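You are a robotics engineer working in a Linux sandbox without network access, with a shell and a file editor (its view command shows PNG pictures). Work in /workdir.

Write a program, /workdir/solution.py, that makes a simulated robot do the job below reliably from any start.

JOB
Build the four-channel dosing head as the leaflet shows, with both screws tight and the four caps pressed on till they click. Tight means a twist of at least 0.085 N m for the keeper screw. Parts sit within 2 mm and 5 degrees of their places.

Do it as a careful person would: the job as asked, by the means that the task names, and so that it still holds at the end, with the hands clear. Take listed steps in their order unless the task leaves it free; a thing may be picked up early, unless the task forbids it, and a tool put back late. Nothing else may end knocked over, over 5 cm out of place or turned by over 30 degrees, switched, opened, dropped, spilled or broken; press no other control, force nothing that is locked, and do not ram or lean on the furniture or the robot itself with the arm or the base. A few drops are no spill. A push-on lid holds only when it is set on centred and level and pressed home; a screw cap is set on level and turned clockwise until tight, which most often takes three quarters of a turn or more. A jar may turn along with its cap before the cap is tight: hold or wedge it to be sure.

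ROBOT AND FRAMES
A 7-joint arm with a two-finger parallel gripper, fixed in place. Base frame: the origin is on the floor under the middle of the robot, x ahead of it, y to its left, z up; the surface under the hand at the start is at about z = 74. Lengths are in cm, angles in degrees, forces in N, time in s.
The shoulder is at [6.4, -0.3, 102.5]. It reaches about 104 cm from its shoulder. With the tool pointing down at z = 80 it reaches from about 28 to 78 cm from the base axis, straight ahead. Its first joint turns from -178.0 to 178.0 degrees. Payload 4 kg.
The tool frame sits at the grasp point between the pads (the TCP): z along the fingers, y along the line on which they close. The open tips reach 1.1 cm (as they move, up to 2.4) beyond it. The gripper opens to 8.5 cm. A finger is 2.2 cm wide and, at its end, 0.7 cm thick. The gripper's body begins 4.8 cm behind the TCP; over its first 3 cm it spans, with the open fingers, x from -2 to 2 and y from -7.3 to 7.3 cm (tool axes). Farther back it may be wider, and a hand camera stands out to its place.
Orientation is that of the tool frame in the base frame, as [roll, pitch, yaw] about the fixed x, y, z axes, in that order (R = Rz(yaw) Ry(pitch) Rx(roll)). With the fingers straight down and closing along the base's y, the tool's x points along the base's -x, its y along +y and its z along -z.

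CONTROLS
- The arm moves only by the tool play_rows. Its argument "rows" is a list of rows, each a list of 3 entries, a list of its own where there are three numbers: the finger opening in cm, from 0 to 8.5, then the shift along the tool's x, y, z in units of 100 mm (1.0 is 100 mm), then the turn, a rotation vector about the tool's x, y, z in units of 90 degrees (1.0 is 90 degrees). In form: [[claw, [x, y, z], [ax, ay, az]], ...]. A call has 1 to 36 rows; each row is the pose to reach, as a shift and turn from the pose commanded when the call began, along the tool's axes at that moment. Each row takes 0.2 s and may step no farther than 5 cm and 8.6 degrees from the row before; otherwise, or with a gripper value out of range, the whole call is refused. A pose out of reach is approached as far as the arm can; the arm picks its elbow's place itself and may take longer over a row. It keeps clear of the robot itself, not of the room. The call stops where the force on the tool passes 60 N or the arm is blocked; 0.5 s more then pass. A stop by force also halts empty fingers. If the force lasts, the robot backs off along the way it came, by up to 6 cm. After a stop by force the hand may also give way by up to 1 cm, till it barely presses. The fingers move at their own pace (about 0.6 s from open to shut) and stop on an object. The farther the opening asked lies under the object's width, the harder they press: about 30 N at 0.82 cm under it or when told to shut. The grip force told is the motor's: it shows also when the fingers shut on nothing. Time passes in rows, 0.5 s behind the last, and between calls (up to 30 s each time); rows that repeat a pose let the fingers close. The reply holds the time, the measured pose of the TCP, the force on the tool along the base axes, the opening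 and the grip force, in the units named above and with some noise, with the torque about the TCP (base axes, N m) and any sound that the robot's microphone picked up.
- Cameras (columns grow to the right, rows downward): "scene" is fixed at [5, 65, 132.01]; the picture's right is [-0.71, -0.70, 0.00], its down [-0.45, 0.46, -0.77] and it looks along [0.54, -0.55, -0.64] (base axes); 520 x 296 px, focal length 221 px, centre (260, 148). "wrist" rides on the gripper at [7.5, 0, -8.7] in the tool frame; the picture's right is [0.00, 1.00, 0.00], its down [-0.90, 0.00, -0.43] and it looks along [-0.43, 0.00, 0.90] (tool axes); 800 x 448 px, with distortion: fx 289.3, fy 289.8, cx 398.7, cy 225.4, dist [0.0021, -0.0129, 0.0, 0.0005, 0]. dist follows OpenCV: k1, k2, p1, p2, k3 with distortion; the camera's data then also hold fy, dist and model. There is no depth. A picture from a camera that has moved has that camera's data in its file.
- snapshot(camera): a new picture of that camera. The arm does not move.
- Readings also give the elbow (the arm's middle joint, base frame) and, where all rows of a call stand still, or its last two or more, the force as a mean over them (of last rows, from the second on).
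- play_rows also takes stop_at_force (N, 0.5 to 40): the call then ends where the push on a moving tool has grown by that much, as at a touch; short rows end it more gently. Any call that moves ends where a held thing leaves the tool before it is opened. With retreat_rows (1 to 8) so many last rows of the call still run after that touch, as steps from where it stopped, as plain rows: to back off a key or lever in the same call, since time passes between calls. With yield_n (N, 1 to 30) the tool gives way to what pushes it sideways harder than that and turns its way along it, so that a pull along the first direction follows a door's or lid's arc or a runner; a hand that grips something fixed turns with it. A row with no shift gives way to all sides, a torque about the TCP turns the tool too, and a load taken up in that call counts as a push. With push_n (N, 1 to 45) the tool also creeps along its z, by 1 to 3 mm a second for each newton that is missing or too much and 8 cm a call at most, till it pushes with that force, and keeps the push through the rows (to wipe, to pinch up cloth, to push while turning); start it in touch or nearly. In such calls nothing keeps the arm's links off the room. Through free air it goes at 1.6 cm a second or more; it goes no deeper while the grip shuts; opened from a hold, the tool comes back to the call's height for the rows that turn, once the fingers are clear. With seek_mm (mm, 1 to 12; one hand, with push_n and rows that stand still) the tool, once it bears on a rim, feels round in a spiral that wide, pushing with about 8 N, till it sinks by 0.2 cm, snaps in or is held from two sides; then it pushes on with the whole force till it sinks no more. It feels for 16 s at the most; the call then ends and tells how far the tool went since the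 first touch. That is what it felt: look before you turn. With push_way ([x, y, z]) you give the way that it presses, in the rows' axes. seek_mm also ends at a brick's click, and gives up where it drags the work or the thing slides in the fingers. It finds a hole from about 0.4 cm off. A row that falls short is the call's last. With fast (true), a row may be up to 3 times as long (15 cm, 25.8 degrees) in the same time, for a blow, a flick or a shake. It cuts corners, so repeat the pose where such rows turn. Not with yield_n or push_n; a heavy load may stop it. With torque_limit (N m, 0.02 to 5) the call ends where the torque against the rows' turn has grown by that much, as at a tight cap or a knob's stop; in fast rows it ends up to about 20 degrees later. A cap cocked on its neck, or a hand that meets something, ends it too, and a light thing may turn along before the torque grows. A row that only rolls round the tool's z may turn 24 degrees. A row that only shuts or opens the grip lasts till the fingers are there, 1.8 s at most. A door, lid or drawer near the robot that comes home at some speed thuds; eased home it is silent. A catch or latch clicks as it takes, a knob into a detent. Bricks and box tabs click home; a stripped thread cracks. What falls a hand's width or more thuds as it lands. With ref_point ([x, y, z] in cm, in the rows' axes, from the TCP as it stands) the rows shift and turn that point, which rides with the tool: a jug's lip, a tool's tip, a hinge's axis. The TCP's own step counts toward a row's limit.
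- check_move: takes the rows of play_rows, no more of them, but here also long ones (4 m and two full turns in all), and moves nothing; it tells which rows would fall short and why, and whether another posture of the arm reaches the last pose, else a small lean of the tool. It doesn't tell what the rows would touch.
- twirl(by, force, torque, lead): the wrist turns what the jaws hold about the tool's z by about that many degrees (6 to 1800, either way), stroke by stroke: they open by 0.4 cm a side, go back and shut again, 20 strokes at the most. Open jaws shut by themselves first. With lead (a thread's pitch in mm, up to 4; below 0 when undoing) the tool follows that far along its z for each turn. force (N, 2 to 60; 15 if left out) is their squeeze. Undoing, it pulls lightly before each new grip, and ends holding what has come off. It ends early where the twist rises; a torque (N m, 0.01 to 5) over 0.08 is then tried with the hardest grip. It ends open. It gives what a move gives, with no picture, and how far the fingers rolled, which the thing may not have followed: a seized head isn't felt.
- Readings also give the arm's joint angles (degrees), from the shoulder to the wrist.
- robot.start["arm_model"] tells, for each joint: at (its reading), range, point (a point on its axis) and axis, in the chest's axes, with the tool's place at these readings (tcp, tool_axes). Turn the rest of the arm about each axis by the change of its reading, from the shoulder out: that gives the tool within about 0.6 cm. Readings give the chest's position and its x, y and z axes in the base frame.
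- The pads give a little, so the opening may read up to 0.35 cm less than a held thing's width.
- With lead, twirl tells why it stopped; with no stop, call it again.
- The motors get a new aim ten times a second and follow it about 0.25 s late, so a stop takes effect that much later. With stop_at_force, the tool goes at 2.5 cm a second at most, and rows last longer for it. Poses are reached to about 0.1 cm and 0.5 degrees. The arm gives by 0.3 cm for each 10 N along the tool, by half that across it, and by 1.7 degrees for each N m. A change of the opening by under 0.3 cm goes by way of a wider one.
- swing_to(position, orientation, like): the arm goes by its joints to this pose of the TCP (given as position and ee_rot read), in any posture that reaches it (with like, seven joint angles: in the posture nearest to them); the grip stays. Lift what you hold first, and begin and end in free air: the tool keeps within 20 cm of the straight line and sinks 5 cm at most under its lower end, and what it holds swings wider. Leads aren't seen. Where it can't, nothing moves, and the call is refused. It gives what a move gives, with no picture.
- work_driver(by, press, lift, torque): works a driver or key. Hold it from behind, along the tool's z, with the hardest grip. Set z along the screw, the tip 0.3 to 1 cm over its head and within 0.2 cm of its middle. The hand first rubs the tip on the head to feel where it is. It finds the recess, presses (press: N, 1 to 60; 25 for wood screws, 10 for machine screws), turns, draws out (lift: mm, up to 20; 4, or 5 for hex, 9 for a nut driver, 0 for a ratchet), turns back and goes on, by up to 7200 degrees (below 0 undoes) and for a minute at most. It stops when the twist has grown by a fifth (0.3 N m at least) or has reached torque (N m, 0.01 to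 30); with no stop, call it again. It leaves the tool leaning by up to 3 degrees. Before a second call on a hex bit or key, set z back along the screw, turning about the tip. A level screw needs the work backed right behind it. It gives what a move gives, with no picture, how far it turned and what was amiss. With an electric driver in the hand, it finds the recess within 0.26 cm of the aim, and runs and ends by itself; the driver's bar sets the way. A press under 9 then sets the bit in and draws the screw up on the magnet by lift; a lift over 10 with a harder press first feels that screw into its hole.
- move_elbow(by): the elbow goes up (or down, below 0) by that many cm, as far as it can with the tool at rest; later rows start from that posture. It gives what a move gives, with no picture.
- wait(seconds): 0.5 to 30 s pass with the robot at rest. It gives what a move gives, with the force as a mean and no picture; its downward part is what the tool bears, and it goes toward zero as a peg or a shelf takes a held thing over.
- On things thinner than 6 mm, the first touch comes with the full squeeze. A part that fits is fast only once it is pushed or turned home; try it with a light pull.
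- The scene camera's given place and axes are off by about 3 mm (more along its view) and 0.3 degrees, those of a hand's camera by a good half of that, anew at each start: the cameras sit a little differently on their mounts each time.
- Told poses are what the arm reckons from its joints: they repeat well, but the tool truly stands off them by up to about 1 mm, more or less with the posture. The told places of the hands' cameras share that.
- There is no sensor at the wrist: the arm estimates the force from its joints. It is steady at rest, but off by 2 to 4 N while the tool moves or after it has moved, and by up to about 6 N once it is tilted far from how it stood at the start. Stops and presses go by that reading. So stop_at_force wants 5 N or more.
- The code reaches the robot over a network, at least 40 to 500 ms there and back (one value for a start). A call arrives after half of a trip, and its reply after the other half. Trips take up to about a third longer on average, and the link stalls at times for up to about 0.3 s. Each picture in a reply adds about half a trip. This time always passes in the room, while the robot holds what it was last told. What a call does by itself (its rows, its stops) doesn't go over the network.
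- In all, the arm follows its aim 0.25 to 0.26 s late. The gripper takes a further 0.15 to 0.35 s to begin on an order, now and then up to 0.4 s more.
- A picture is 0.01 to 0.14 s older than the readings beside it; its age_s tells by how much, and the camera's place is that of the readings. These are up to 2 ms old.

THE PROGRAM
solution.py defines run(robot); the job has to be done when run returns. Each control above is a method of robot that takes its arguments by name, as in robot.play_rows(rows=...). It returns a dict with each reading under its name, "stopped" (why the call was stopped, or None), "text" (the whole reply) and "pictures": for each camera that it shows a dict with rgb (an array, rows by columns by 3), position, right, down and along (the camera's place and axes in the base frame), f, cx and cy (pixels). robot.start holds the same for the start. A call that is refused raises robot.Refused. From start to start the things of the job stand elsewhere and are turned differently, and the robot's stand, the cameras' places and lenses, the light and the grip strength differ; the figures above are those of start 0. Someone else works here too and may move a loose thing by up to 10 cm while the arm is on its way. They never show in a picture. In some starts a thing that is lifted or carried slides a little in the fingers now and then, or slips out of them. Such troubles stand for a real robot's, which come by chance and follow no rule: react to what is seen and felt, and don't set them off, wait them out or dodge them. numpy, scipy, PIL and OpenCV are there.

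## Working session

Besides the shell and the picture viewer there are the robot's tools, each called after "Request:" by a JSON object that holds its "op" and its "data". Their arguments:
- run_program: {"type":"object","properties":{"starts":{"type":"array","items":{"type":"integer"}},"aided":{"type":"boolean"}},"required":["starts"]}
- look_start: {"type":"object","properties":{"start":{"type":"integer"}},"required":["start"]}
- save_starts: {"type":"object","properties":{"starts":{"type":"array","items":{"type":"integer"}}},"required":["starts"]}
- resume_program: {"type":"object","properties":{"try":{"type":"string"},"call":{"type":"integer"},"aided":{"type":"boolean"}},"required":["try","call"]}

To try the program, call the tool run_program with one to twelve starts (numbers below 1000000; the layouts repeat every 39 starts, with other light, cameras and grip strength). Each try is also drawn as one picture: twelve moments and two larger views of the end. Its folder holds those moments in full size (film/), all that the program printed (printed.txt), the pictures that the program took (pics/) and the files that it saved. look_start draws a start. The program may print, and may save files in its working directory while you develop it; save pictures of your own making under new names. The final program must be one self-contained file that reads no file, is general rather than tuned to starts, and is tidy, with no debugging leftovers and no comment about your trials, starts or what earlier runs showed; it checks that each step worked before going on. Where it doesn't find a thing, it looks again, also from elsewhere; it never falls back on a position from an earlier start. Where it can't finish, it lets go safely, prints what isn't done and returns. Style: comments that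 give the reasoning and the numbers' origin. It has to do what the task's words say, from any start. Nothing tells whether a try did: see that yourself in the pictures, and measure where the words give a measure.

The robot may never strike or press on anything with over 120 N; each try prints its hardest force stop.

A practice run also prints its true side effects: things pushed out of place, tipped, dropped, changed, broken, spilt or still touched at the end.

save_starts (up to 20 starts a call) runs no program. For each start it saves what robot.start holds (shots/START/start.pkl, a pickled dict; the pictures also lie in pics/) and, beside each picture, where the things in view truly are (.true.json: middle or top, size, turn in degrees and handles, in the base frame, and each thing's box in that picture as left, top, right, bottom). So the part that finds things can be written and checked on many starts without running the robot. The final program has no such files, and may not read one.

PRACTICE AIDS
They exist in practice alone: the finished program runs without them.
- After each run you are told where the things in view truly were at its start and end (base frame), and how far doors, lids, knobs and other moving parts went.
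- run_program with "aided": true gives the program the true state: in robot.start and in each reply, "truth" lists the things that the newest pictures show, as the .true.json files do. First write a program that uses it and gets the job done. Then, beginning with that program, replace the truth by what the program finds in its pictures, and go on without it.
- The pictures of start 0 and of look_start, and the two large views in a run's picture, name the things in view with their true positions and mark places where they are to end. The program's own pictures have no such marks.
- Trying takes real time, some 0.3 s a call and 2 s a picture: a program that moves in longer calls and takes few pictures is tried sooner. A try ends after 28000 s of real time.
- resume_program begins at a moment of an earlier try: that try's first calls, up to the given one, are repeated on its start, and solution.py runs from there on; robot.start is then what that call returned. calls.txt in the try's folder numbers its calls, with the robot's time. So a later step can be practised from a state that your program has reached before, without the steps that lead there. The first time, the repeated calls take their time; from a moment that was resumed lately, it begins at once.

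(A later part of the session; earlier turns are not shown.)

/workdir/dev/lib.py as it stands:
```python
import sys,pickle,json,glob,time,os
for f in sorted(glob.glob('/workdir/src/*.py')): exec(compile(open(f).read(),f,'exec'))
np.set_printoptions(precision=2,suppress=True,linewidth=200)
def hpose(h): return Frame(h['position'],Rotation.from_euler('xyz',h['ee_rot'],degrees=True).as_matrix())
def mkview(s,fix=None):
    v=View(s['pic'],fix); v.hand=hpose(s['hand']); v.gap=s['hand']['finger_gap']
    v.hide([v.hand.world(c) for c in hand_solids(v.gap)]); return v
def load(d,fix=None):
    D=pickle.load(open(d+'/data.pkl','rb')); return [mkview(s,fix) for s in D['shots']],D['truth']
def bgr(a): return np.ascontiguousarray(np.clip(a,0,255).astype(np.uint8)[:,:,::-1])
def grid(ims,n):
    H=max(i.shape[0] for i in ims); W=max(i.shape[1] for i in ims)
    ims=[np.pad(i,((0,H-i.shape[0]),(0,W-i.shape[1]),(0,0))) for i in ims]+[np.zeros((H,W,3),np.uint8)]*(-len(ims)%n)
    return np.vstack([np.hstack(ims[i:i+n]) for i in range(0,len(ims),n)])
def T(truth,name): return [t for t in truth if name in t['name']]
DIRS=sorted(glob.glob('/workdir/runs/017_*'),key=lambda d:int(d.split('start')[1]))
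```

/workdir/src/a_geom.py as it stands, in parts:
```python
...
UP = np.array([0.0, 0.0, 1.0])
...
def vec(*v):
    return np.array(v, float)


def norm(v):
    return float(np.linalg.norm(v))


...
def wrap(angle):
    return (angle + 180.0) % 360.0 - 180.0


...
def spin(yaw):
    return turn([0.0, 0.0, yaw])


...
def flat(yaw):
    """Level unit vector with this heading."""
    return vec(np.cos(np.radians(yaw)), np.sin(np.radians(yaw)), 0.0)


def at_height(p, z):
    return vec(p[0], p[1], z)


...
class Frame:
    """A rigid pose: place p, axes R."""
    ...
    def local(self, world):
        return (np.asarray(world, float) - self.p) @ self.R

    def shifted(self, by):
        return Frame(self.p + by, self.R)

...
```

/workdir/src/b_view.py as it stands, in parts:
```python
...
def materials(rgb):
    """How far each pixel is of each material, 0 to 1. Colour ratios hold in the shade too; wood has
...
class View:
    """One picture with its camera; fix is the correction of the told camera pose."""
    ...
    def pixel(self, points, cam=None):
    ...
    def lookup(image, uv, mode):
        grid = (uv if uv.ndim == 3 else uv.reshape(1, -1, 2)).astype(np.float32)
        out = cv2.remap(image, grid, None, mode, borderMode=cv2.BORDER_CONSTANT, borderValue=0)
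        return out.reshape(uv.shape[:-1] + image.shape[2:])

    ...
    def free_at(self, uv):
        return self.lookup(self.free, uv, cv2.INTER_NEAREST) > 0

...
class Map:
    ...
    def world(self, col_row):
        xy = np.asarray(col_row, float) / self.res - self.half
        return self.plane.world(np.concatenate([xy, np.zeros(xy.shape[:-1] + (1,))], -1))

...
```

View /workdir/v/a.png

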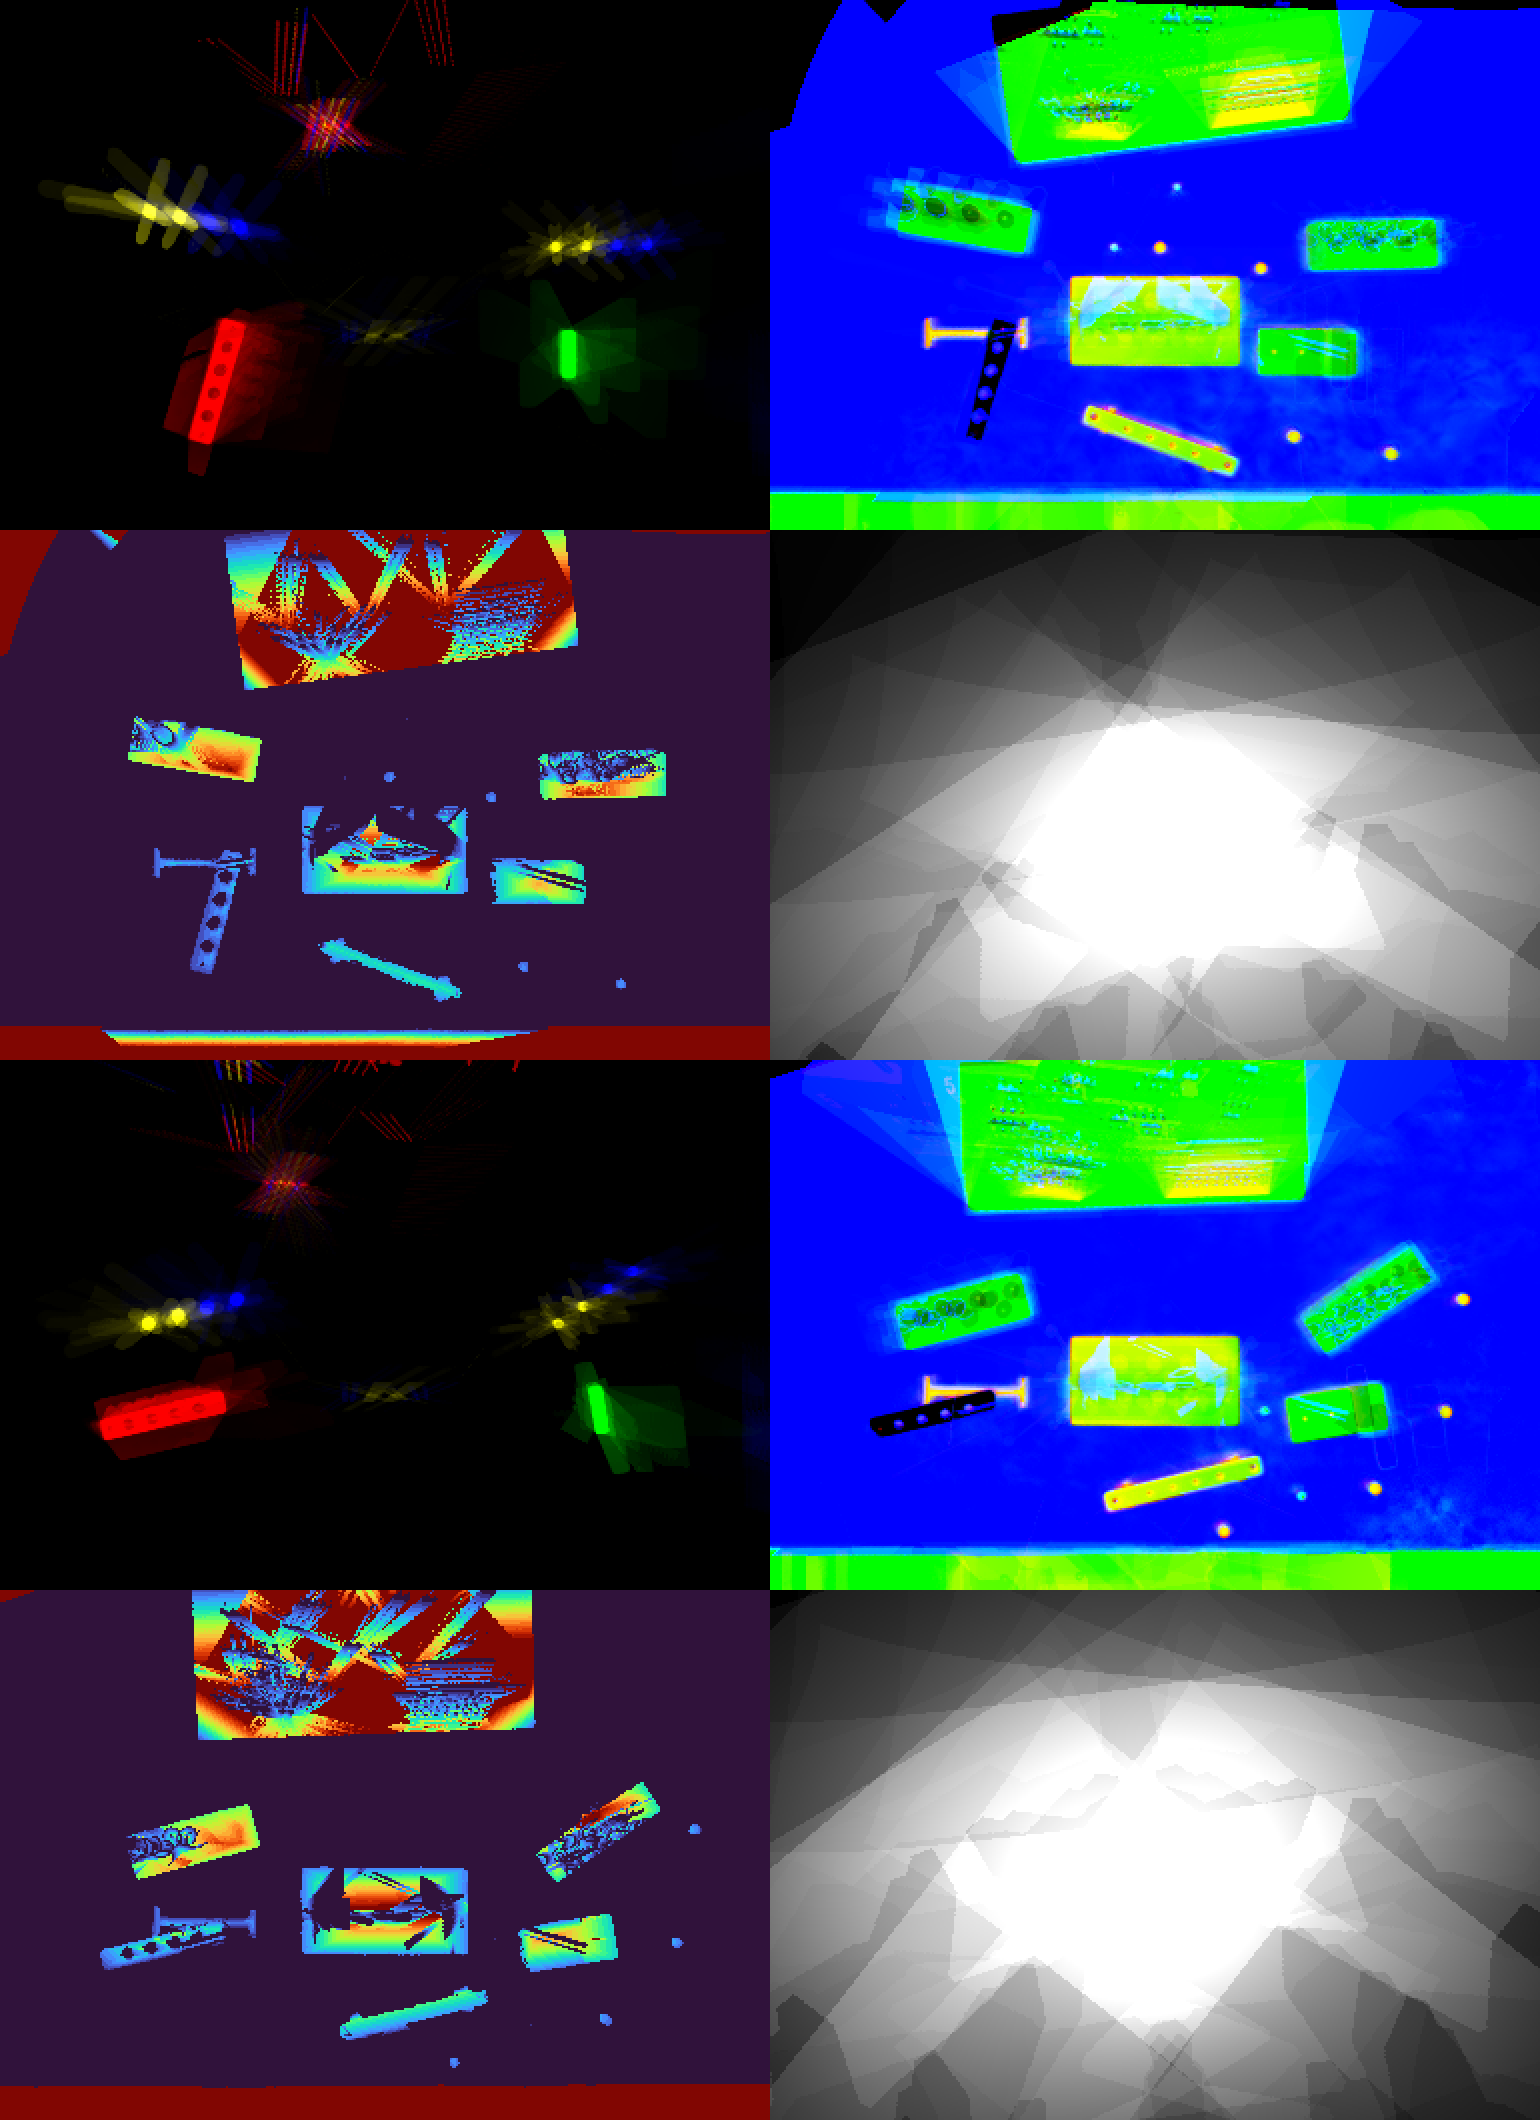

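```bash
cd /workdir; cat > src/f_chart.py <<'E'


# ---------------------------------------------------------------- the survey of the bench
class Chart:
    """What many pictures agree on, in a grid of cells over the bench.

    A point of a part shows that part's material in every picture; a point in the air does so in a few at most."""
    RES = 4                                   # cells a cm
    CORNER = vec(-50, -28)                    # in the bench frame, which lies under the stand's
    SIZE = vec(100, 68)
    LEVELS = np.arange(0.25, 11.5, 0.5)       # up to the driver's handle, the highest loose thing

    def __init__(self, views, bench):
        self.views, self.bench = views, bench
        self.x, self.y = np.meshgrid(*[c + np.arange(s * self.RES + 1) / self.RES for c, s in zip(self.CORNER, self.SIZE)])
        self.points = bench.world(np.dstack([self.x, self.y, 0 * self.x]))
        names = list(materials(views[0].rgb[:1]))
        weight = np.full((len(self.LEVELS),) + self.x.shape, 1e-3, np.float32)
        votes = np.zeros(weight.shape + (len(names),), np.float32)
        for view in views:
            shares = np.dstack(list(materials(view.rgb).values())).astype(np.float32)
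            for k, z in enumerate(self.LEVELS):
                uv, rays = view.pixel(self.points + UP * z), self.points + UP * z - view.cam.p
                # Steep views count most: in them one thing seldom hides another.
                steep = (view.free_at(uv) * (rays[..., 2] ** 2 / (rays ** 2).sum(-1)) ** 2).astype(np.float32)
                votes[k] += view.lookup(shares, uv, cv2.INTER_LINEAR) * steep[..., None]
                weight[k] += steep
        self.votes = {name: votes[..., i] / weight * (weight > 0.3) for i, name in enumerate(names)}
        self.bare = self.votes["wood"][0] > 0.3
        self._find_obstacles()

    def _disc(self, radius):
        n = int(radius * self.RES)
        return (np.hypot(*np.mgrid[-n:n + 1, -n:n + 1]) <= radius * self.RES).astype(np.uint8)

    def _wider_than(self, mask, width):
        return cv2.morphologyEx(mask.astype(np.uint8), cv2.MORPH_OPEN, self._disc(width / 2)) > 0

    def _find_obstacles(self):
        """Give each footprint a height by its width, and reckon every point's distance from the result."""
        covered = cv2.morphologyEx((~self.bare).astype(np.uint8), cv2.MORPH_CLOSE, self._disc(0.3)) > 0
        # Wider than the stand's base are only the leaflet and, this side of the stand, the floor.
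        vast = cv2.dilate(self._wider_than(covered, 13).astype(np.uint8), self._disc(3.0)).astype(bool) & covered
        self.stand = (np.abs(self.x) < 10.6) & (np.abs(self.y) < 5.6)
        self.open_bench = ~vast & ~self.stand
        height = 2.2 * (covered & ~vast)                                  # loose parts and their rests
        height[self._wider_than(covered & self.open_bench, 4.6)] = 5.0    # holders
        painted = sum(self.votes[name] for name in ("yellow", "blue", "green")) > 0.7
        tops = (painted * (self.LEVELS[:, None, None] + 1.0)).max(0) * self.open_bench
        height = np.maximum(height, tops)
        height[self.stand] = 1.3
        height[(np.abs(self.x) < 10.1) & (np.abs(self.y) < 1.9)] = BEAM_HEIGHT + ROD_TOP
        # The leaflet leans away from the robot at 60 degrees and is 27 cm high.
        leaflet = vast & (self.y > 5)
        self.height = np.maximum(height, leaflet * np.minimum(np.cumsum(leaflet, 0) / self.RES * 1.8 + 0.5, 27))
        air = np.arange(0.25, 32, 0.5)[:, None, None] > ndimage.maximum_filter(self.height, 2)[::2, ::2]
        self.distance = (ndimage.distance_transform_edt(air, sampling=0.5) - 0.25).astype(np.float32)

    def cell(self, points):
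        """Row and column under points of the base frame."""
        col, row = np.moveaxis((self.bench.local(points)[..., :2] - self.CORNER) * self.RES, -1, 0)
        return tuple(np.clip(np.rint(i), 0, n - 1).astype(int) for i, n in zip((row, col), self.x.shape))

    def clearance(self, points):
        q = (self.bench.local(points) - np.r_[self.CORNER, 0.25]) / 0.5
        return ndimage.map_coordinates(self.distance, q.T[::-1], order=1, mode="nearest")

    def _peaks(self, score, least):
        top = ndimage.maximum_filter(score, size=2 * self.RES + 1)
        rows, cols = np.nonzero((score >= top) & (score > least) & self.open_bench)
        return sorted(zip(rows, cols), key=lambda cell: -score[cell])

    def _mean(self, image, kernel):
        return cv2.filter2D(image, -1, (kernel / kernel.sum()).astype(np.float32))

    def blobs(self, material):
        """The middles of compact painted things, at any height."""
        smooth = ndimage.gaussian_filter(self.votes[material], (0.8, 1.4, 1.4))
        found = []
        for cell in self._peaks(smooth.max(0), 0.5):
            column = smooth[(slice(None),) + cell]
            core = np.maximum(column - 0.8 * column.max(), 0)
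            found.append(self.points[cell] + UP * (core @ self.LEVELS / core.sum()))
        return found

    def spots(self):
        """Small uncoloured things that stand by themselves on the wood, as (foot, girth, top)."""
        ring = self._disc(1.9).astype(int) - np.pad(self._disc(1.2), 3)
        solid = 1 - self.votes["wood"][:6]
        found = []
        alone = np.max([self._mean(solid[k], self._disc(0.3)) - 2 * self._mean(solid[k], ring) for k in (0, 1, 2, 3)], 0)
        for cell in self._peaks(ndimage.gaussian_filter(alone, 1.0), 0.3):
            found.append((self.points[cell], self._mean(solid[1], self._disc(1.1))[cell], self._mean(solid[4], self._disc(0.3))[cell], alone[cell]))
        return found

    def slab(self, material, length, width, heights):
        """The best place for a box of one material with none of it round about, as (score, frame)."""
        n = int((length / 2 + 2) * self.RES)
        rows, cols = np.mgrid[-n:n + 1, -n:n + 1] / self.RES
        best = (0.0, None)
        for yaw in range(0, 180, 3):
            way = flat(yaw)
            out = np.maximum(np.abs(cols * way[0] + rows * way[1]) - length / 2, np.abs(rows * way[0] - cols * way[1]) - width / 2)
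            inside, margin = out < 0, (out > 0) & (out < 1.2)
            kernel = (inside / inside.sum() - margin / margin.sum()).astype(np.float32)
            for z in heights:
                score = cv2.filter2D(self.votes[material][int(z / 0.5)], -1, kernel) * self.open_bench
                cell = np.unravel_index(score.argmax(), score.shape)
                if score[cell] > best[0]:
                    best = (float(score[cell]), Frame(self.points[cell] + UP * z, self.bench.R @ spin(yaw)))
        return best
E
cat > dev/t4.py <<'E'
from lib import *
C=pickle.load(open('/workdir/v/cal2.pkl','rb'))
def chart(d):
    c=C[d]; V,tr=load(d,Frame(c[0],c[1])); S=Frame(at_height(c[2],83.2),c[3])
    if S.R[:,1]@S.p<0: S=Frame(S.p,S.R@spin(180))
    return Chart(V[:12],S.shifted(-UP*9.2)),V,tr,S
def near(tr,p):
    t=min(tr,key=lambda t:norm((t['centre']-p)[:2])); return t['name'].split()[0][:2]+t['name'].split()[-1][:4],round(norm((t['centre']-p)[:2]),1),t
if __name__=='__main__':
    ims=[]
    for d in DIRS:
        t=time.time(); ch,V,tr,S=chart(d); t1=time.time()-t
        print(d[-8:],[(m[0],*near(tr,p)[:2],round(float(p[2]-74),1)) for m in ('yellow','blue') for p in ch.blobs(m)])
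        print('    ',[(*near(tr,p)[:2],*[round(float(x),2) for x in r]) for p,*r in ch.spots()])
        o=[]
        for a in (('red',15.8,3,(.3,.8,1.3,1.8,2.3)),('black',20,2.4,(.7,1.7)),('green',6,1.8,(10,))):
            s,f=ch.slab(*a); n=near(tr,f.p); o.append((n[0],n[1],round(s,2),round(wrap(2*(f.yaw-n[2]['yaw']))/2),round(float(f.p[2]-n[2]['centre'][2]),1)))
        print('    ',o,round(t1,1),round(time.time()-t,1))
        ims.append(cv2.applyColorMap((np.sqrt(ch.height/27)*255).astype(np.uint8),cv2.COLORMAP_TURBO)[::-1])
    cv2.imwrite('/workdir/v/a.png',grid(ims,4))
E
cd dev; python t4.py | tr -d "'"
```

```text
7_start1 [(y, nabarr, 0.3, 6.8), (y, nabarr, 0.3, 7.1), (y, naplun, 0.2, 6.3), (y, naplun, 0.1, 6.0), (b, wibarr, 0.1, 7.0), (b, wibarr, 0.2, 7.2), (b, wiplun, 0.1, 6.1), (b, wiplun, 0.2, 6.2)]
     [(recap, 0.0, 0.62, 0.77, 0.92), (recap, 0.2, 0.59, 0.8, 0.93), (kescre, 0.2, 0.28, 0.91, 0.87), (kescre, 0.2, 0.24, 0.86, 0.89), (recap, 0.3, 0.78, 0.85, 0.7), (recap, 0.2, 0.7, 0.92, 0.7), (plrest, 6.3, 0.54, 0.5, 0.5), (plrest, 1.4, 0.61, 0.83, 0.5), (plrest, 6.2, 0.54, 0.42, 0.5), (wiplun, 30.4, 0.61, 1.0, 0.4), (nabarr, 22.0, 0.69, 1.0, 0.39)]
     [(keplat, 0.2, 0.78, 1, 0.2), (drbar, 0.5, 0.51, 2, 0.0), (grdriv, 0.2, 0.84, 0, 4.3)] 3.7 6.4
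7_start2 [(y, nabarr, 0.2, 7.0), (y, nabarr, 0.1, 6.9), (y, naplun, 0.1, 6.2), (y, naplun, 0.0, 6.0), (b, wibarr, 0.1, 6.9), (b, wibarr, 0.2, 6.9), (b, wiplun, 0.2, 6.2), (b, wiplun, 0.1, 5.8)]
     [(recap, 0.1, 0.6, 0.74, 0.95), (recap, 0.1, 0.63, 0.65, 0.95), (recap, 0.1, 0.65, 0.87, 0.88), (recap, 0.1, 0.73, 0.94, 0.86), (kescre, 0.1, 0.29, 0.97, 0.88), (kescre, 0.2, 0.43, 0.97, 0.82), (nabarr, 31.0, 0.01, 1.0, 0.66), (plrest, 6.1, 0.56, 0.67, 0.46), (plrest, 6.1, 0.53, 0.6, 0.46), (plrest, 6.2, 0.64, 0.49, 0.4), (recap, 22.5, 0.24, 1.0, 0.46), (plrest, 6.2, 0.58, 0.52, 0.41), (plrest, 2.5, 0.68, 0.8, 0.38)]
     [(keplat, 0.1, 0.8, -1, 0.0), (drbar, 0.1, 0.55, 1, 0.0), (grdriv, 0.2, 0.84, -2, 4.3)] 3.3 5.9
7_start3 [(y, nabarr, 0.2, 7.0), (y, nabarr, 0.1, 7.0), (y, naplun, 0.1, 6.0), (y, naplun, 0.2, 5.9), (b, wibarr, 0.3, 7.0), (b, wibarr, 0.1, 6.9), (b, wiplun, 0.2, 6.0), (b, wiplun, 0.3, 6.2)]
     [(recap, 0.1, 0.65, 0.59, 0.96), (recap, 0.2, 0.61, 0.88, 0.87), (recap, 0.1, 0.62, 0.98, 0.84), (recap, 0.3, 0.65, 0.83, 0.82), (kescre, 0.2, 0.33, 1.0, 0.87), (kescre, 0.1, 0.25, 1.0, 0.89), (recap, 31.1, 0.05, 1.0, 0.59), (plrest, 6.2, 0.53, 0.5, 0.47), (plrest, 0.7, 0.68, 0.78, 0.4)]
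     [(keplat, 0.1, 0.78, 0, 0.1), (drbar, 0.3, 0.57, 1, 0.0), (grdriv, 0.2, 0.8, 2, 4.3)] 3.3 5.9
7_start5 [(y, nabarr, 0.1, 7.0), (y, nabarr, 0.2, 6.8), (y, naplun, 0.2, 6.0), (y, naplun, 0.2, 6.2), (b, wibarr, 0.1, 7.0), (b, wibarr, 0.2, 7.0), (b, wiplun, 0.1, 6.1), (b, wiplun, 0.1, 6.1)]
     [(recap, 0.1, 0.61, 0.79, 0.97), (recap, 0.2, 0.62, 0.75, 0.96), (recap, 0.1, 0.64, 0.87, 0.82), (kescre, 0.1, 0.27, 0.99, 0.96), (kescre, 0.4, 0.32, 0.65, 0.87), (recap, 0.2, 0.73, 0.91, 0.69), (plrest, 6.1, 0.51, 0.45, 0.51), (plrest, 0.3, 0.63, 0.76, 0.49), (plrest, 2.5, 0.63, 0.9, 0.48), (plrest, 6.1, 0.55, 0.48, 0.49), (nabarr, 27.3, 0.8, 1.0, 0.35)]
     [(keplat, 0.2, 0.76, 2, -0.2), (drbar, 0.6, 0.57, 0, -1.0), (grdriv, 0.1, 0.81, 0, 4.3)] 3.6 6.4
7_start9 [(y, nabarr, 0.2, 6.9), (y, nabarr, 0.2, 7.0), (y, naplun, 0.2, 6.2), (y, naplun, 0.3, 6.1), (b, wibarr, 0.0, 6.9), (b, wibarr, 0.1, 7.0), (b, wiplun, 0.0, 5.9), (b, wiplun, 0.1, 5.9)]
     [(recap, 0.2, 0.68, 0.93, 0.96), (recap, 0.3, 0.64, 0.93, 0.93), (recap, 0.3, 0.66, 0.94, 0.84), (recap, 0.2, 0.7, 0.92, 0.79), (kescre, 0.1, 0.29, 1.0, 0.9), (kescre, 0.2, 0.36, 0.98, 0.76), (plrest, 6.0, 0.56, 0.74, 0.53), (plrest, 6.0, 0.46, 0.48, 0.57), (plrest, 2.0, 0.66, 0.63, 0.47)]
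     [(keplat, 0.2, 0.78, 0, 0.3), (drbar, 0.2, 0.73, -1, 0.0), (grdriv, 0.2, 0.83, 0, 4.3)] 3.5 6.1
_start11 [(y, nabarr, 0.4, 7.0), (y, nabarr, 0.3, 6.9), (y, naplun, 0.3, 6.2), (y, naplun, 0.2, 6.2), (b, wibarr, 0.0, 6.9), (b, wibarr, 0.1, 6.9), (b, wiplun, 0.0, 6.0), (b, wiplun, 0.1, 6.0)]
     [(recap, 0.2, 0.58, 0.81, 0.96), (recap, 0.1, 0.6, 0.9, 0.94), (recap, 0.2, 0.65, 0.86, 0.96), (recap, 0.1, 0.62, 0.93, 0.9), (kescre, 0.1, 0.29, 0.95, 0.89), (kescre, 0.1, 0.32, 0.99, 0.81), (nabarr, 31.2, 0.53, 1.0, 0.5), (plrest, 0.7, 0.67, 0.58, 0.44), (plrest, 6.4, 0.5, 0.45, 0.52), (plrest, 6.1, 0.53, 0.77, 0.47), (wiplun, 28.3, 0.43, 1.0, 0.39)]
     [(keplat, 0.3, 0.74, 2, 0.2), (drbar, 0.1, 0.63, 1, 0.0), (grdriv, 0.1, 0.84, -1, 4.3)] 3.6 6.3
_start14 [(y, nabarr, 0.1, 6.9), (y, nabarr, 0.1, 6.9), (y, naplun, 0.1, 5.8), (y, naplun, 0.2, 6.2), (b, wibarr, 0.2, 6.9), (b, wibarr, 0.3, 6.7), (b, wiplun, 0.2, 5.8), (b, wiplun, 0.2, 5.8)]
     [(nabarr, 37.8, 0.48, 1.0, 1.0), (recap, 0.1, 0.57, 0.88, 0.98), (recap, 0.2, 0.64, 0.91, 0.89), (recap, 0.1, 0.65, 0.94, 0.91), (kescre, 0.3, 0.38, 0.88, 0.94), (recap, 0.4, 0.71, 0.79, 0.77), (kescre, 0.2, 0.32, 0.95, 0.88), (wiplun, 34.4, 0.41, 1.0, 0.57), (plrest, 6.1, 0.57, 0.64, 0.45), (plrest, 2.7, 0.68, 0.77, 0.39), (plrest, 6.1, 0.54, 0.59, 0.44), (wiplun, 31.5, 0.43, 1.0, 0.39)]
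     [(keplat, 0.1, 0.79, -1, 0.5), (drbar, 0.4, 0.49, 2, 0.0), (grdriv, 0.5, 0.83, 1, 4.3)] 3.8 6.6
_start17 [(y, nabarr, 0.1, 6.8), (y, nabarr, 0.1, 6.7), (y, naplun, 0.2, 5.8), (y, naplun, 0.2, 5.8), (b, wibarr, 0.1, 6.8), (b, wibarr, 0.3, 6.9), (b, wiplun, 0.2, 5.9), (b, wiplun, 0.2, 5.8)]
     [(recap, 0.2, 0.6, 0.71, 0.95), (recap, 0.3, 0.6, 0.72, 0.96), (recap, 0.1, 0.61, 0.83, 0.96), (recap, 0.1, 0.72, 0.9, 0.86), (kescre, 0.2, 0.45, 0.91, 0.72), (plrest, 6.1, 0.52, 0.48, 0.48), (plrest, 6.2, 0.61, 0.45, 0.44), (plrest, 6.1, 0.56, 0.58, 0.47), (naplun, 31.2, 0.39, 1.0, 0.44), (plrest, 1.6, 0.66, 0.68, 0.41), (plrest, 1.4, 0.67, 0.76, 0.41), (nabarr, 33.3, 0.87, 1.0, 0.42), (plrest, 6.2, 0.55, 0.51, 0.4)]
     [(keplat, 0.1, 0.8, 0, 0.0), (drbar, 0.5, 0.47, 2, -1.0), (grdriv, 0.3, 0.81, -5, 4.3)] 3.4 6.1
_start20 [(y, nabarr, 0.2, 7.1), (y, nabarr, 0.2, 7.1), (y, naplun, 0.3, 5.8), (y, naplun, 0.2, 5.9), (b, wibarr, 0.2, 6.9), (b, wibarr, 0.2, 6.9), (b, wiplun, 0.2, 5.9), (b, wiplun, 0.1, 5.8)]
     [(recap, 0.1, 0.56, 0.83, 0.96), (recap, 0.2, 0.64, 0.67, 0.97), (recap, 0.2, 0.59, 0.75, 0.94), (kescre, 0.2, 0.3, 0.98, 0.95), (kescre, 0.4, 0.29, 0.84, 0.93), (recap, 0.3, 0.64, 0.88, 0.76), (nabarr, 19.6, 0.71, 1.0, 0.64), (plrest, 0.5, 0.57, 0.7, 0.55), (plrest, 6.1, 0.46, 0.18, 0.56), (plrest, 5.9, 0.55, 0.42, 0.49)]
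     [(keplat, 0.2, 0.79, 1, 0.2), (drbar, 0.2, 0.79, 1, 0.0), (grdriv, 0.1, 0.78, 7, 4.3)] 3.6 6.3
_start23 [(y, nabarr, 0.0, 6.8), (y, nabarr, 0.2, 6.9), (y, naplun, 0.2, 5.8), (y, naplun, 0.1, 5.9), (b, wibarr, 0.3, 6.7), (b, wibarr, 0.0, 6.7), (b, wiplun, 0.2, 5.8), (b, wiplun, 0.3, 5.7)]
     [(recap, 0.2, 0.66, 0.94, 0.98), (recap, 31.7, 0.64, 1.0, 0.9), (recap, 0.1, 0.68, 0.53, 0.95), (recap, 0.1, 0.64, 0.67, 0.92), (kescre, 0.1, 0.36, 1.0, 0.96), (recap, 0.2, 0.69, 0.79, 0.81), (kescre, 0.2, 0.43, 0.99, 0.68), (recap, 9.1, 0.36, 0.58, 0.43), (keplat, 4.3, 0.53, 0.64, 0.47), (plrest, 6.1, 0.59, 0.59, 0.42), (nabarr, 33.5, 0.31, 1.0, 0.31)]
     [(keplat, 0.1, 0.78, -1, -0.1), (drbar, 0.1, 0.59, 1, 0.0), (grdriv, 0.1, 0.86, 0, 4.3)] 3.6 6.2
_start28 [(y, nabarr, 0.1, 7.0), (y, nabarr, 0.3, 7.0), (y, naplun, 0.0, 6.0), (y, naplun, 0.2, 6.0), (b, wibarr, 0.1, 6.9), (b, wibarr, 0.0, 6.9), (b, wiplun, 0.1, 6.1), (b, wiplun, 0.0, 6.1)]
     [(recap, 0.2, 0.59, 0.88, 0.96), (recap, 0.1, 0.64, 0.97, 0.94), (recap, 0.1, 0.65, 0.92, 0.91), (recap, 0.2, 0.62, 0.93, 0.9), (kescre, 0.1, 0.31, 1.0, 1.0), (kescre, 0.1, 0.36, 0.99, 0.8), (wiplun, 32.9, 0.11, 1.0, 0.54), (plrest, 2.6, 0.65, 0.71, 0.45), (plrest, 6.2, 0.53, 0.52, 0.5), (plrest, 6.2, 0.52, 0.57, 0.48)]
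     [(keplat, 0.1, 0.8, -1, 0.2), (drbar, 0.3, 0.67, 1, 0.0), (grdriv, 0.1, 0.81, -1, 4.3)] 3.7 6.4
_start33 [(y, nabarr, 0.1, 7.0), (y, nabarr, 0.2, 7.0), (y, naplun, 0.2, 6.1), (y, naplun, 0.1, 6.2), (b, wibarr, 0.1, 6.9), (b, wibarr, 0.3, 7.0), (b, wiplun, 0.1, 6.2), (b, wiplun, 0.1, 6.0)]
     [(recap, 0.2, 0.61, 0.89, 0.96), (recap, 0.1, 0.63, 0.9, 0.96), (recap, 0.1, 0.63, 0.94, 0.96), (kescre, 0.3, 0.33, 1.0, 0.92), (kescre, 0.1, 0.25, 1.0, 0.94), (recap, 0.2, 0.75, 0.86, 0.58), (recap, 21.6, 0.15, 1.0, 0.53), (plrest, 6.1, 0.54, 0.54, 0.51), (plrest, 2.7, 0.66, 0.76, 0.43), (plrest, 0.9, 0.66, 0.78, 0.43), (plrest, 6.0, 0.55, 0.6, 0.47)]
     [(keplat, 0.1, 0.73, -1, 0.0), (drbar, 0.2, 0.49, -1, 0.0), (grdriv, 0.2, 0.8, -1, 4.3)] 3.5 6.1
```

View /workdir/v/a.png

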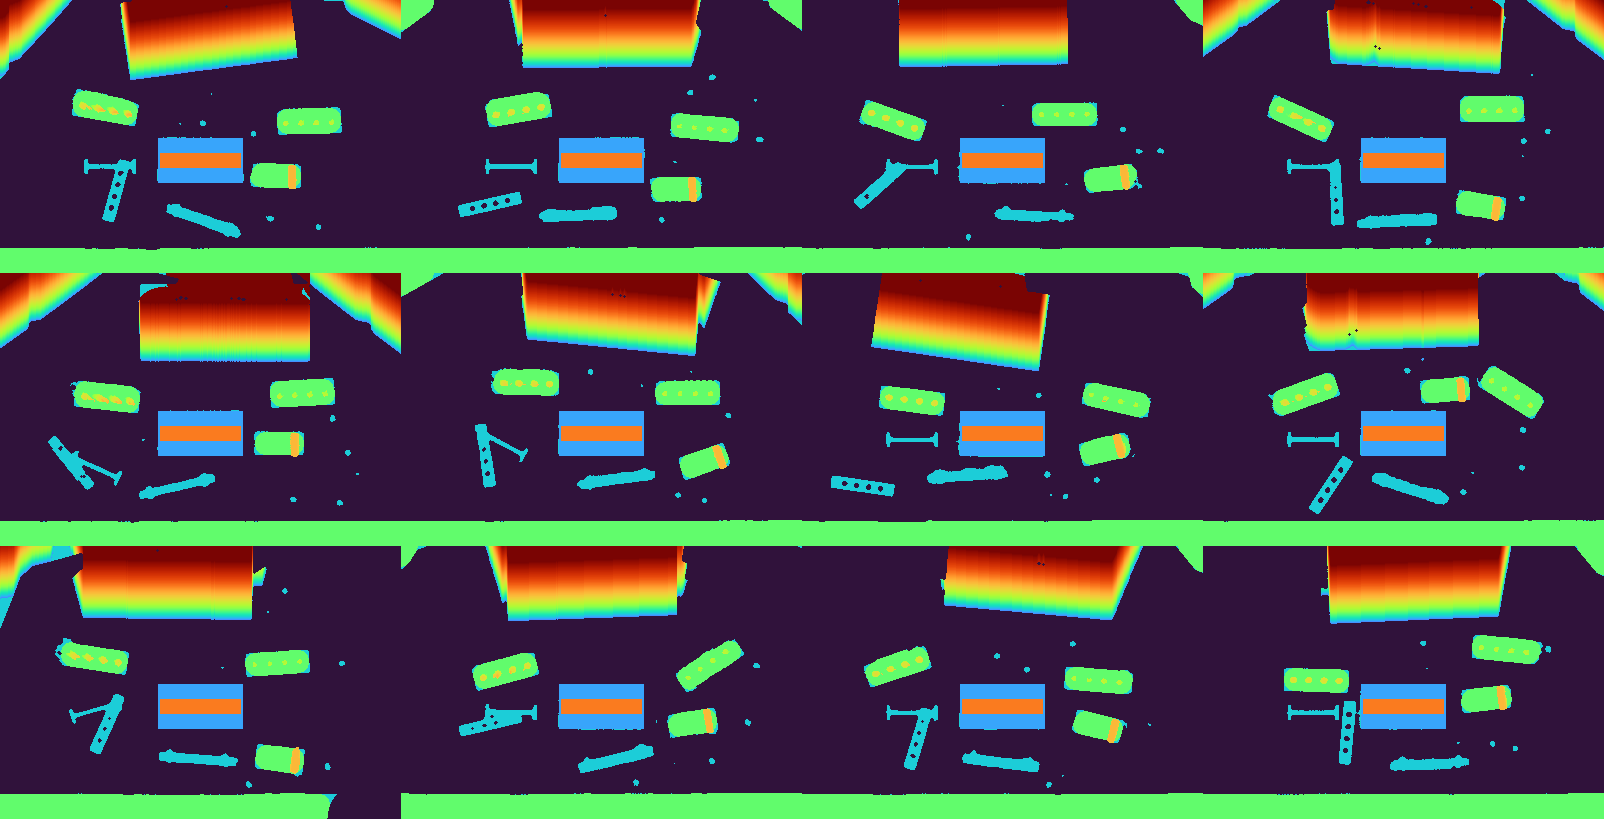

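```bash
cd /workdir/dev; cat > t5.py <<'E'
from t4 import *
ims=[]
for d in (DIRS[7],DIRS[11],DIRS[9]):
    ch,V,tr,S=chart(d)
    print([S.local(t['centre']).round(1) for t in T(tr,'keeper screw')])
    for k in (1,3):
        ims.append(bgr(255*np.dstack([ch.votes['black'][k],ch.votes['steel'][k],ch.votes['wood'][k]]))[::-1][40:,100:])
cv2.imwrite('/workdir/v/a.png',cv2.resize(grid(ims,2),None,fx=2,fy=2,interpolation=cv2.INTER_NEAREST))
E
python t5.py
```

```text
[array([17.1, -9.8, -8.2]), array([ 4.7, 18.4, -8.2])]
[array([ 5.7,  9.6, -8.2]), array([13.6, -9. , -8.2])]
[array([13.6, -3.6, -8.2]), array([ 18.3, -14.2,  -8.2])]
```

View /workdir/v/a.png

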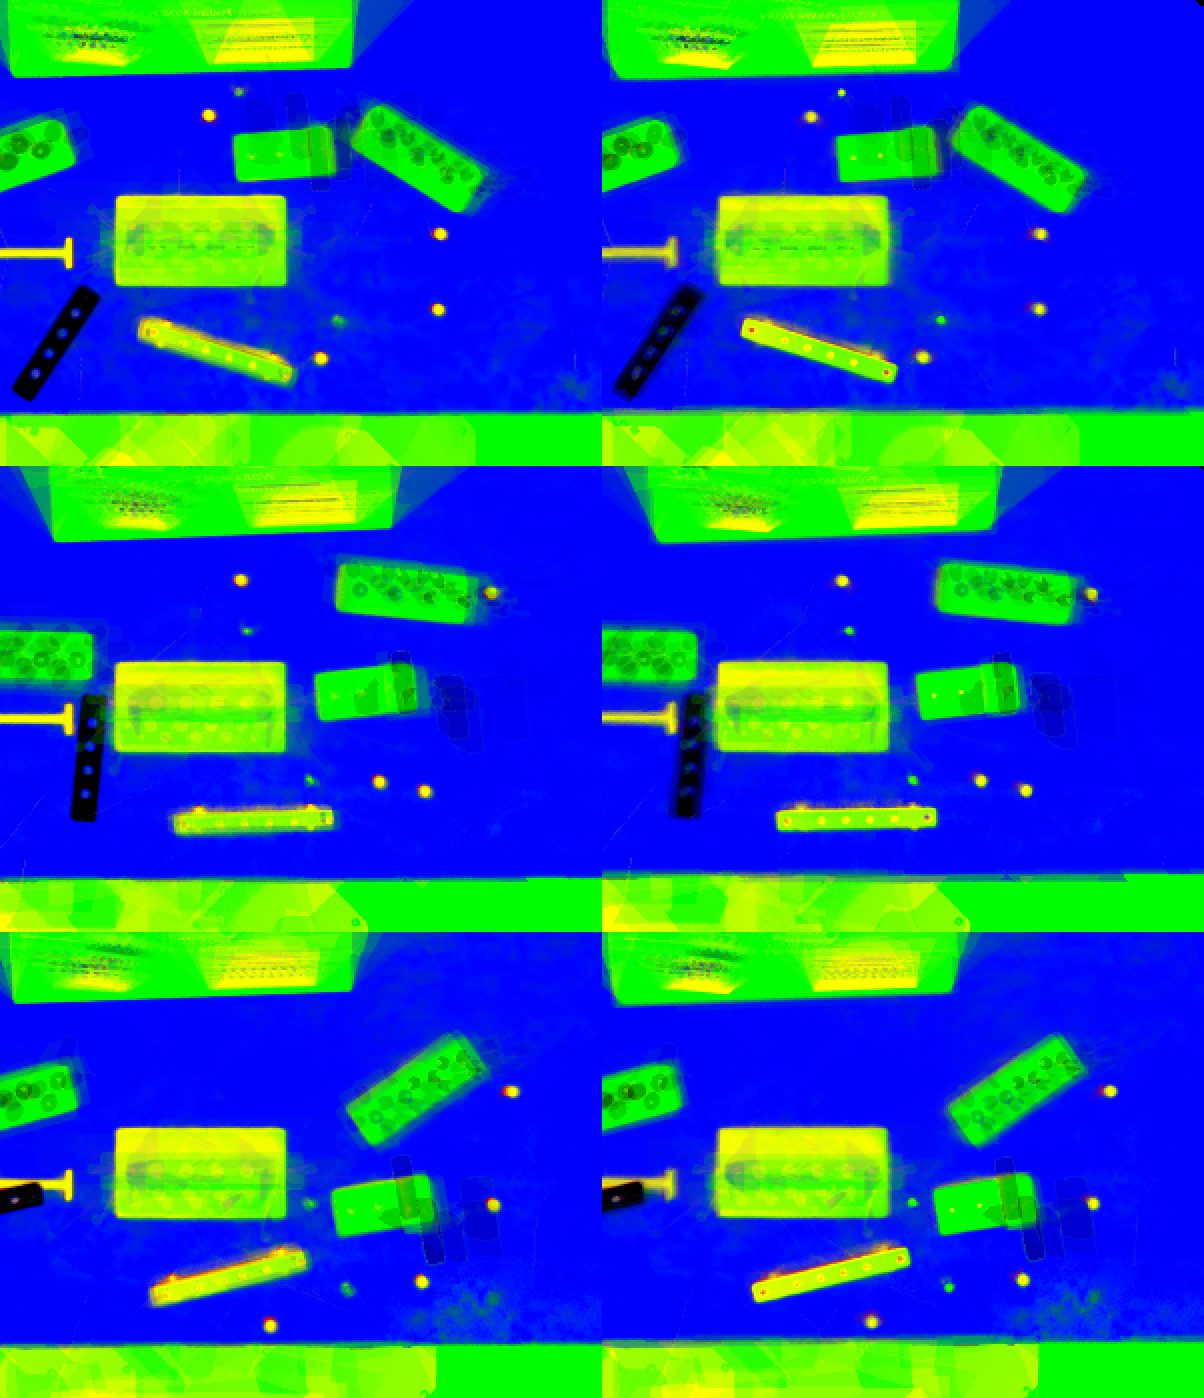

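```bash
cd /workdir/dev; ls ../runs/0{09,10,11,12,14,15}_start0/*.pkl | sed 's#../runs/##' | tr '\n' ' '; cat > t5.py <<'E'
from lib import *
names=sys.argv[1:]
ims=[]
for n in names:
    r=pickle.load(open('/workdir/runs/'+n+'.pkl','rb')); im=bgr(View(r['pictures']['wrist']).rgb)[90:330,310:490]
    ims.append(cv2.resize(im,None,fx=2,fy=2,interpolation=cv2.INTER_CUBIC))
cv2.imwrite('/workdir/v/a.png',grid(ims,4))
E
```

```text
009_start0/b0_done.pkl 009_start0/b0_held.pkl 009_start0/b0_look.pkl 009_start0/b0_over.pkl 009_start0/b1_done.pkl 009_start0/b1_held.pkl 009_start0/b1_look.pkl 009_start0/b1_over.pkl 009_start0/b2_done.pkl 009_start0/b2_held.pkl 009_start0/b2_look.pkl 009_start0/b2_over.pkl 009_start0/b3_done.pkl 009_start0/b3_held.pkl 009_start0/b3_look.pkl 009_start0/b3_over.pkl 009_start0/cal0.pkl 009_start0/cal1.pkl 009_start0/cal2.pkl 009_start0/cal3.pkl 009_start0/cal4.pkl 009_start0/cal5.pkl 009_start0/cal6.pkl 010_start0/plate_done.pkl 010_start0/plate_held.pkl 010_start0/plate_look.pkl 010_start0/plate_over.pkl 010_start0/screw_done.pkl 010_start0/screw_held.pkl 010_start0/screw_in.pkl 010_start0/screw_look.pkl 010_start0/screw_over.pkl 010_start0/screw_pre.pkl 012_start0/screw_done0.pkl 012_start0/screw_done1.pkl 012_start0/screw_held0.pkl 012_start0/screw_held1.pkl 012_start0/screw_in0.pkl 012_start0/screw_in1.pkl 012_start0/screw_look0.pkl 012_start0/screw_look1.pkl 012_start0/screw_over0.pkl 012_start0/screw_over1.pkl 014_start0/drv_done0_0.pkl 014_start0/drv_done0_1.pkl 014_start0/drv_done0_2.pkl 014_start0/drv_done1_0.pkl 014_start0/drv_done1_1.pkl 014_start0/drv_held.pkl 014_start0/drv_look.pkl 014_start0/drv_over0.pkl 014_start0/drv_over1.pkl 015_start0/bar_done.pkl 015_start0/bar_held.pkl 015_start0/bar_in.pkl 015_start0/bar_look.pkl 015_start0/bar_over.pkl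 015_start0/cap_done0.pkl 015_start0/cap_done1.pkl 015_start0/cap_held0.pkl 015_start0/cap_held1.pkl 015_start0/cap_look0.pkl 015_start0/cap_look1.pkl 015_start0/cap_over0.pkl 015_start0/cap_over1.pkl 015_start0/cap_press0.pkl 015_start0/cap_press1.pkl 015_start0/cap_touch0.pkl 015_start0/cap_touch1.pkl 015_start0/pl_done0.pkl 015_start0/pl_done1.pkl 015_start0/pl_done2.pkl 015_start0/pl_done3.pkl 015_start0/pl_held0.pkl 015_start0/pl_held1.pkl 015_start0/pl_held2.pkl 015_start0/pl_held3.pkl 015_start0/pl_heldw0.pkl 015_start0/pl_heldw1.pkl 015_start0/pl_heldw2.pkl 015_start0/pl_heldw3.pkl 015_start0/pl_look0.pkl 015_start0/pl_look1.pkl 015_start0/pl_look2.pkl 015_start0/pl_look3.pkl 015_start0/pl_over0.pkl 015_start0/pl_over1.pkl 015_start0/pl_over2.pkl 015_start0/pl_over3.pkl ls: cannot access '../runs/011_start0/*.pkl': No such file or directory
```

```bash
cd /workdir/dev; python t5.py 009_start0/b0_held 009_start0/b1_over 015_start0/pl_held0 015_start0/pl_held2 012_start0/screw_held0 015_start0/cap_held0 015_start0/bar_held 010_start0/plate_over 014_start0/drv_held 014_start0/drv_over0 015_start0/cap_over0 015_start0/cap_press1
```

```text
(no output)
```

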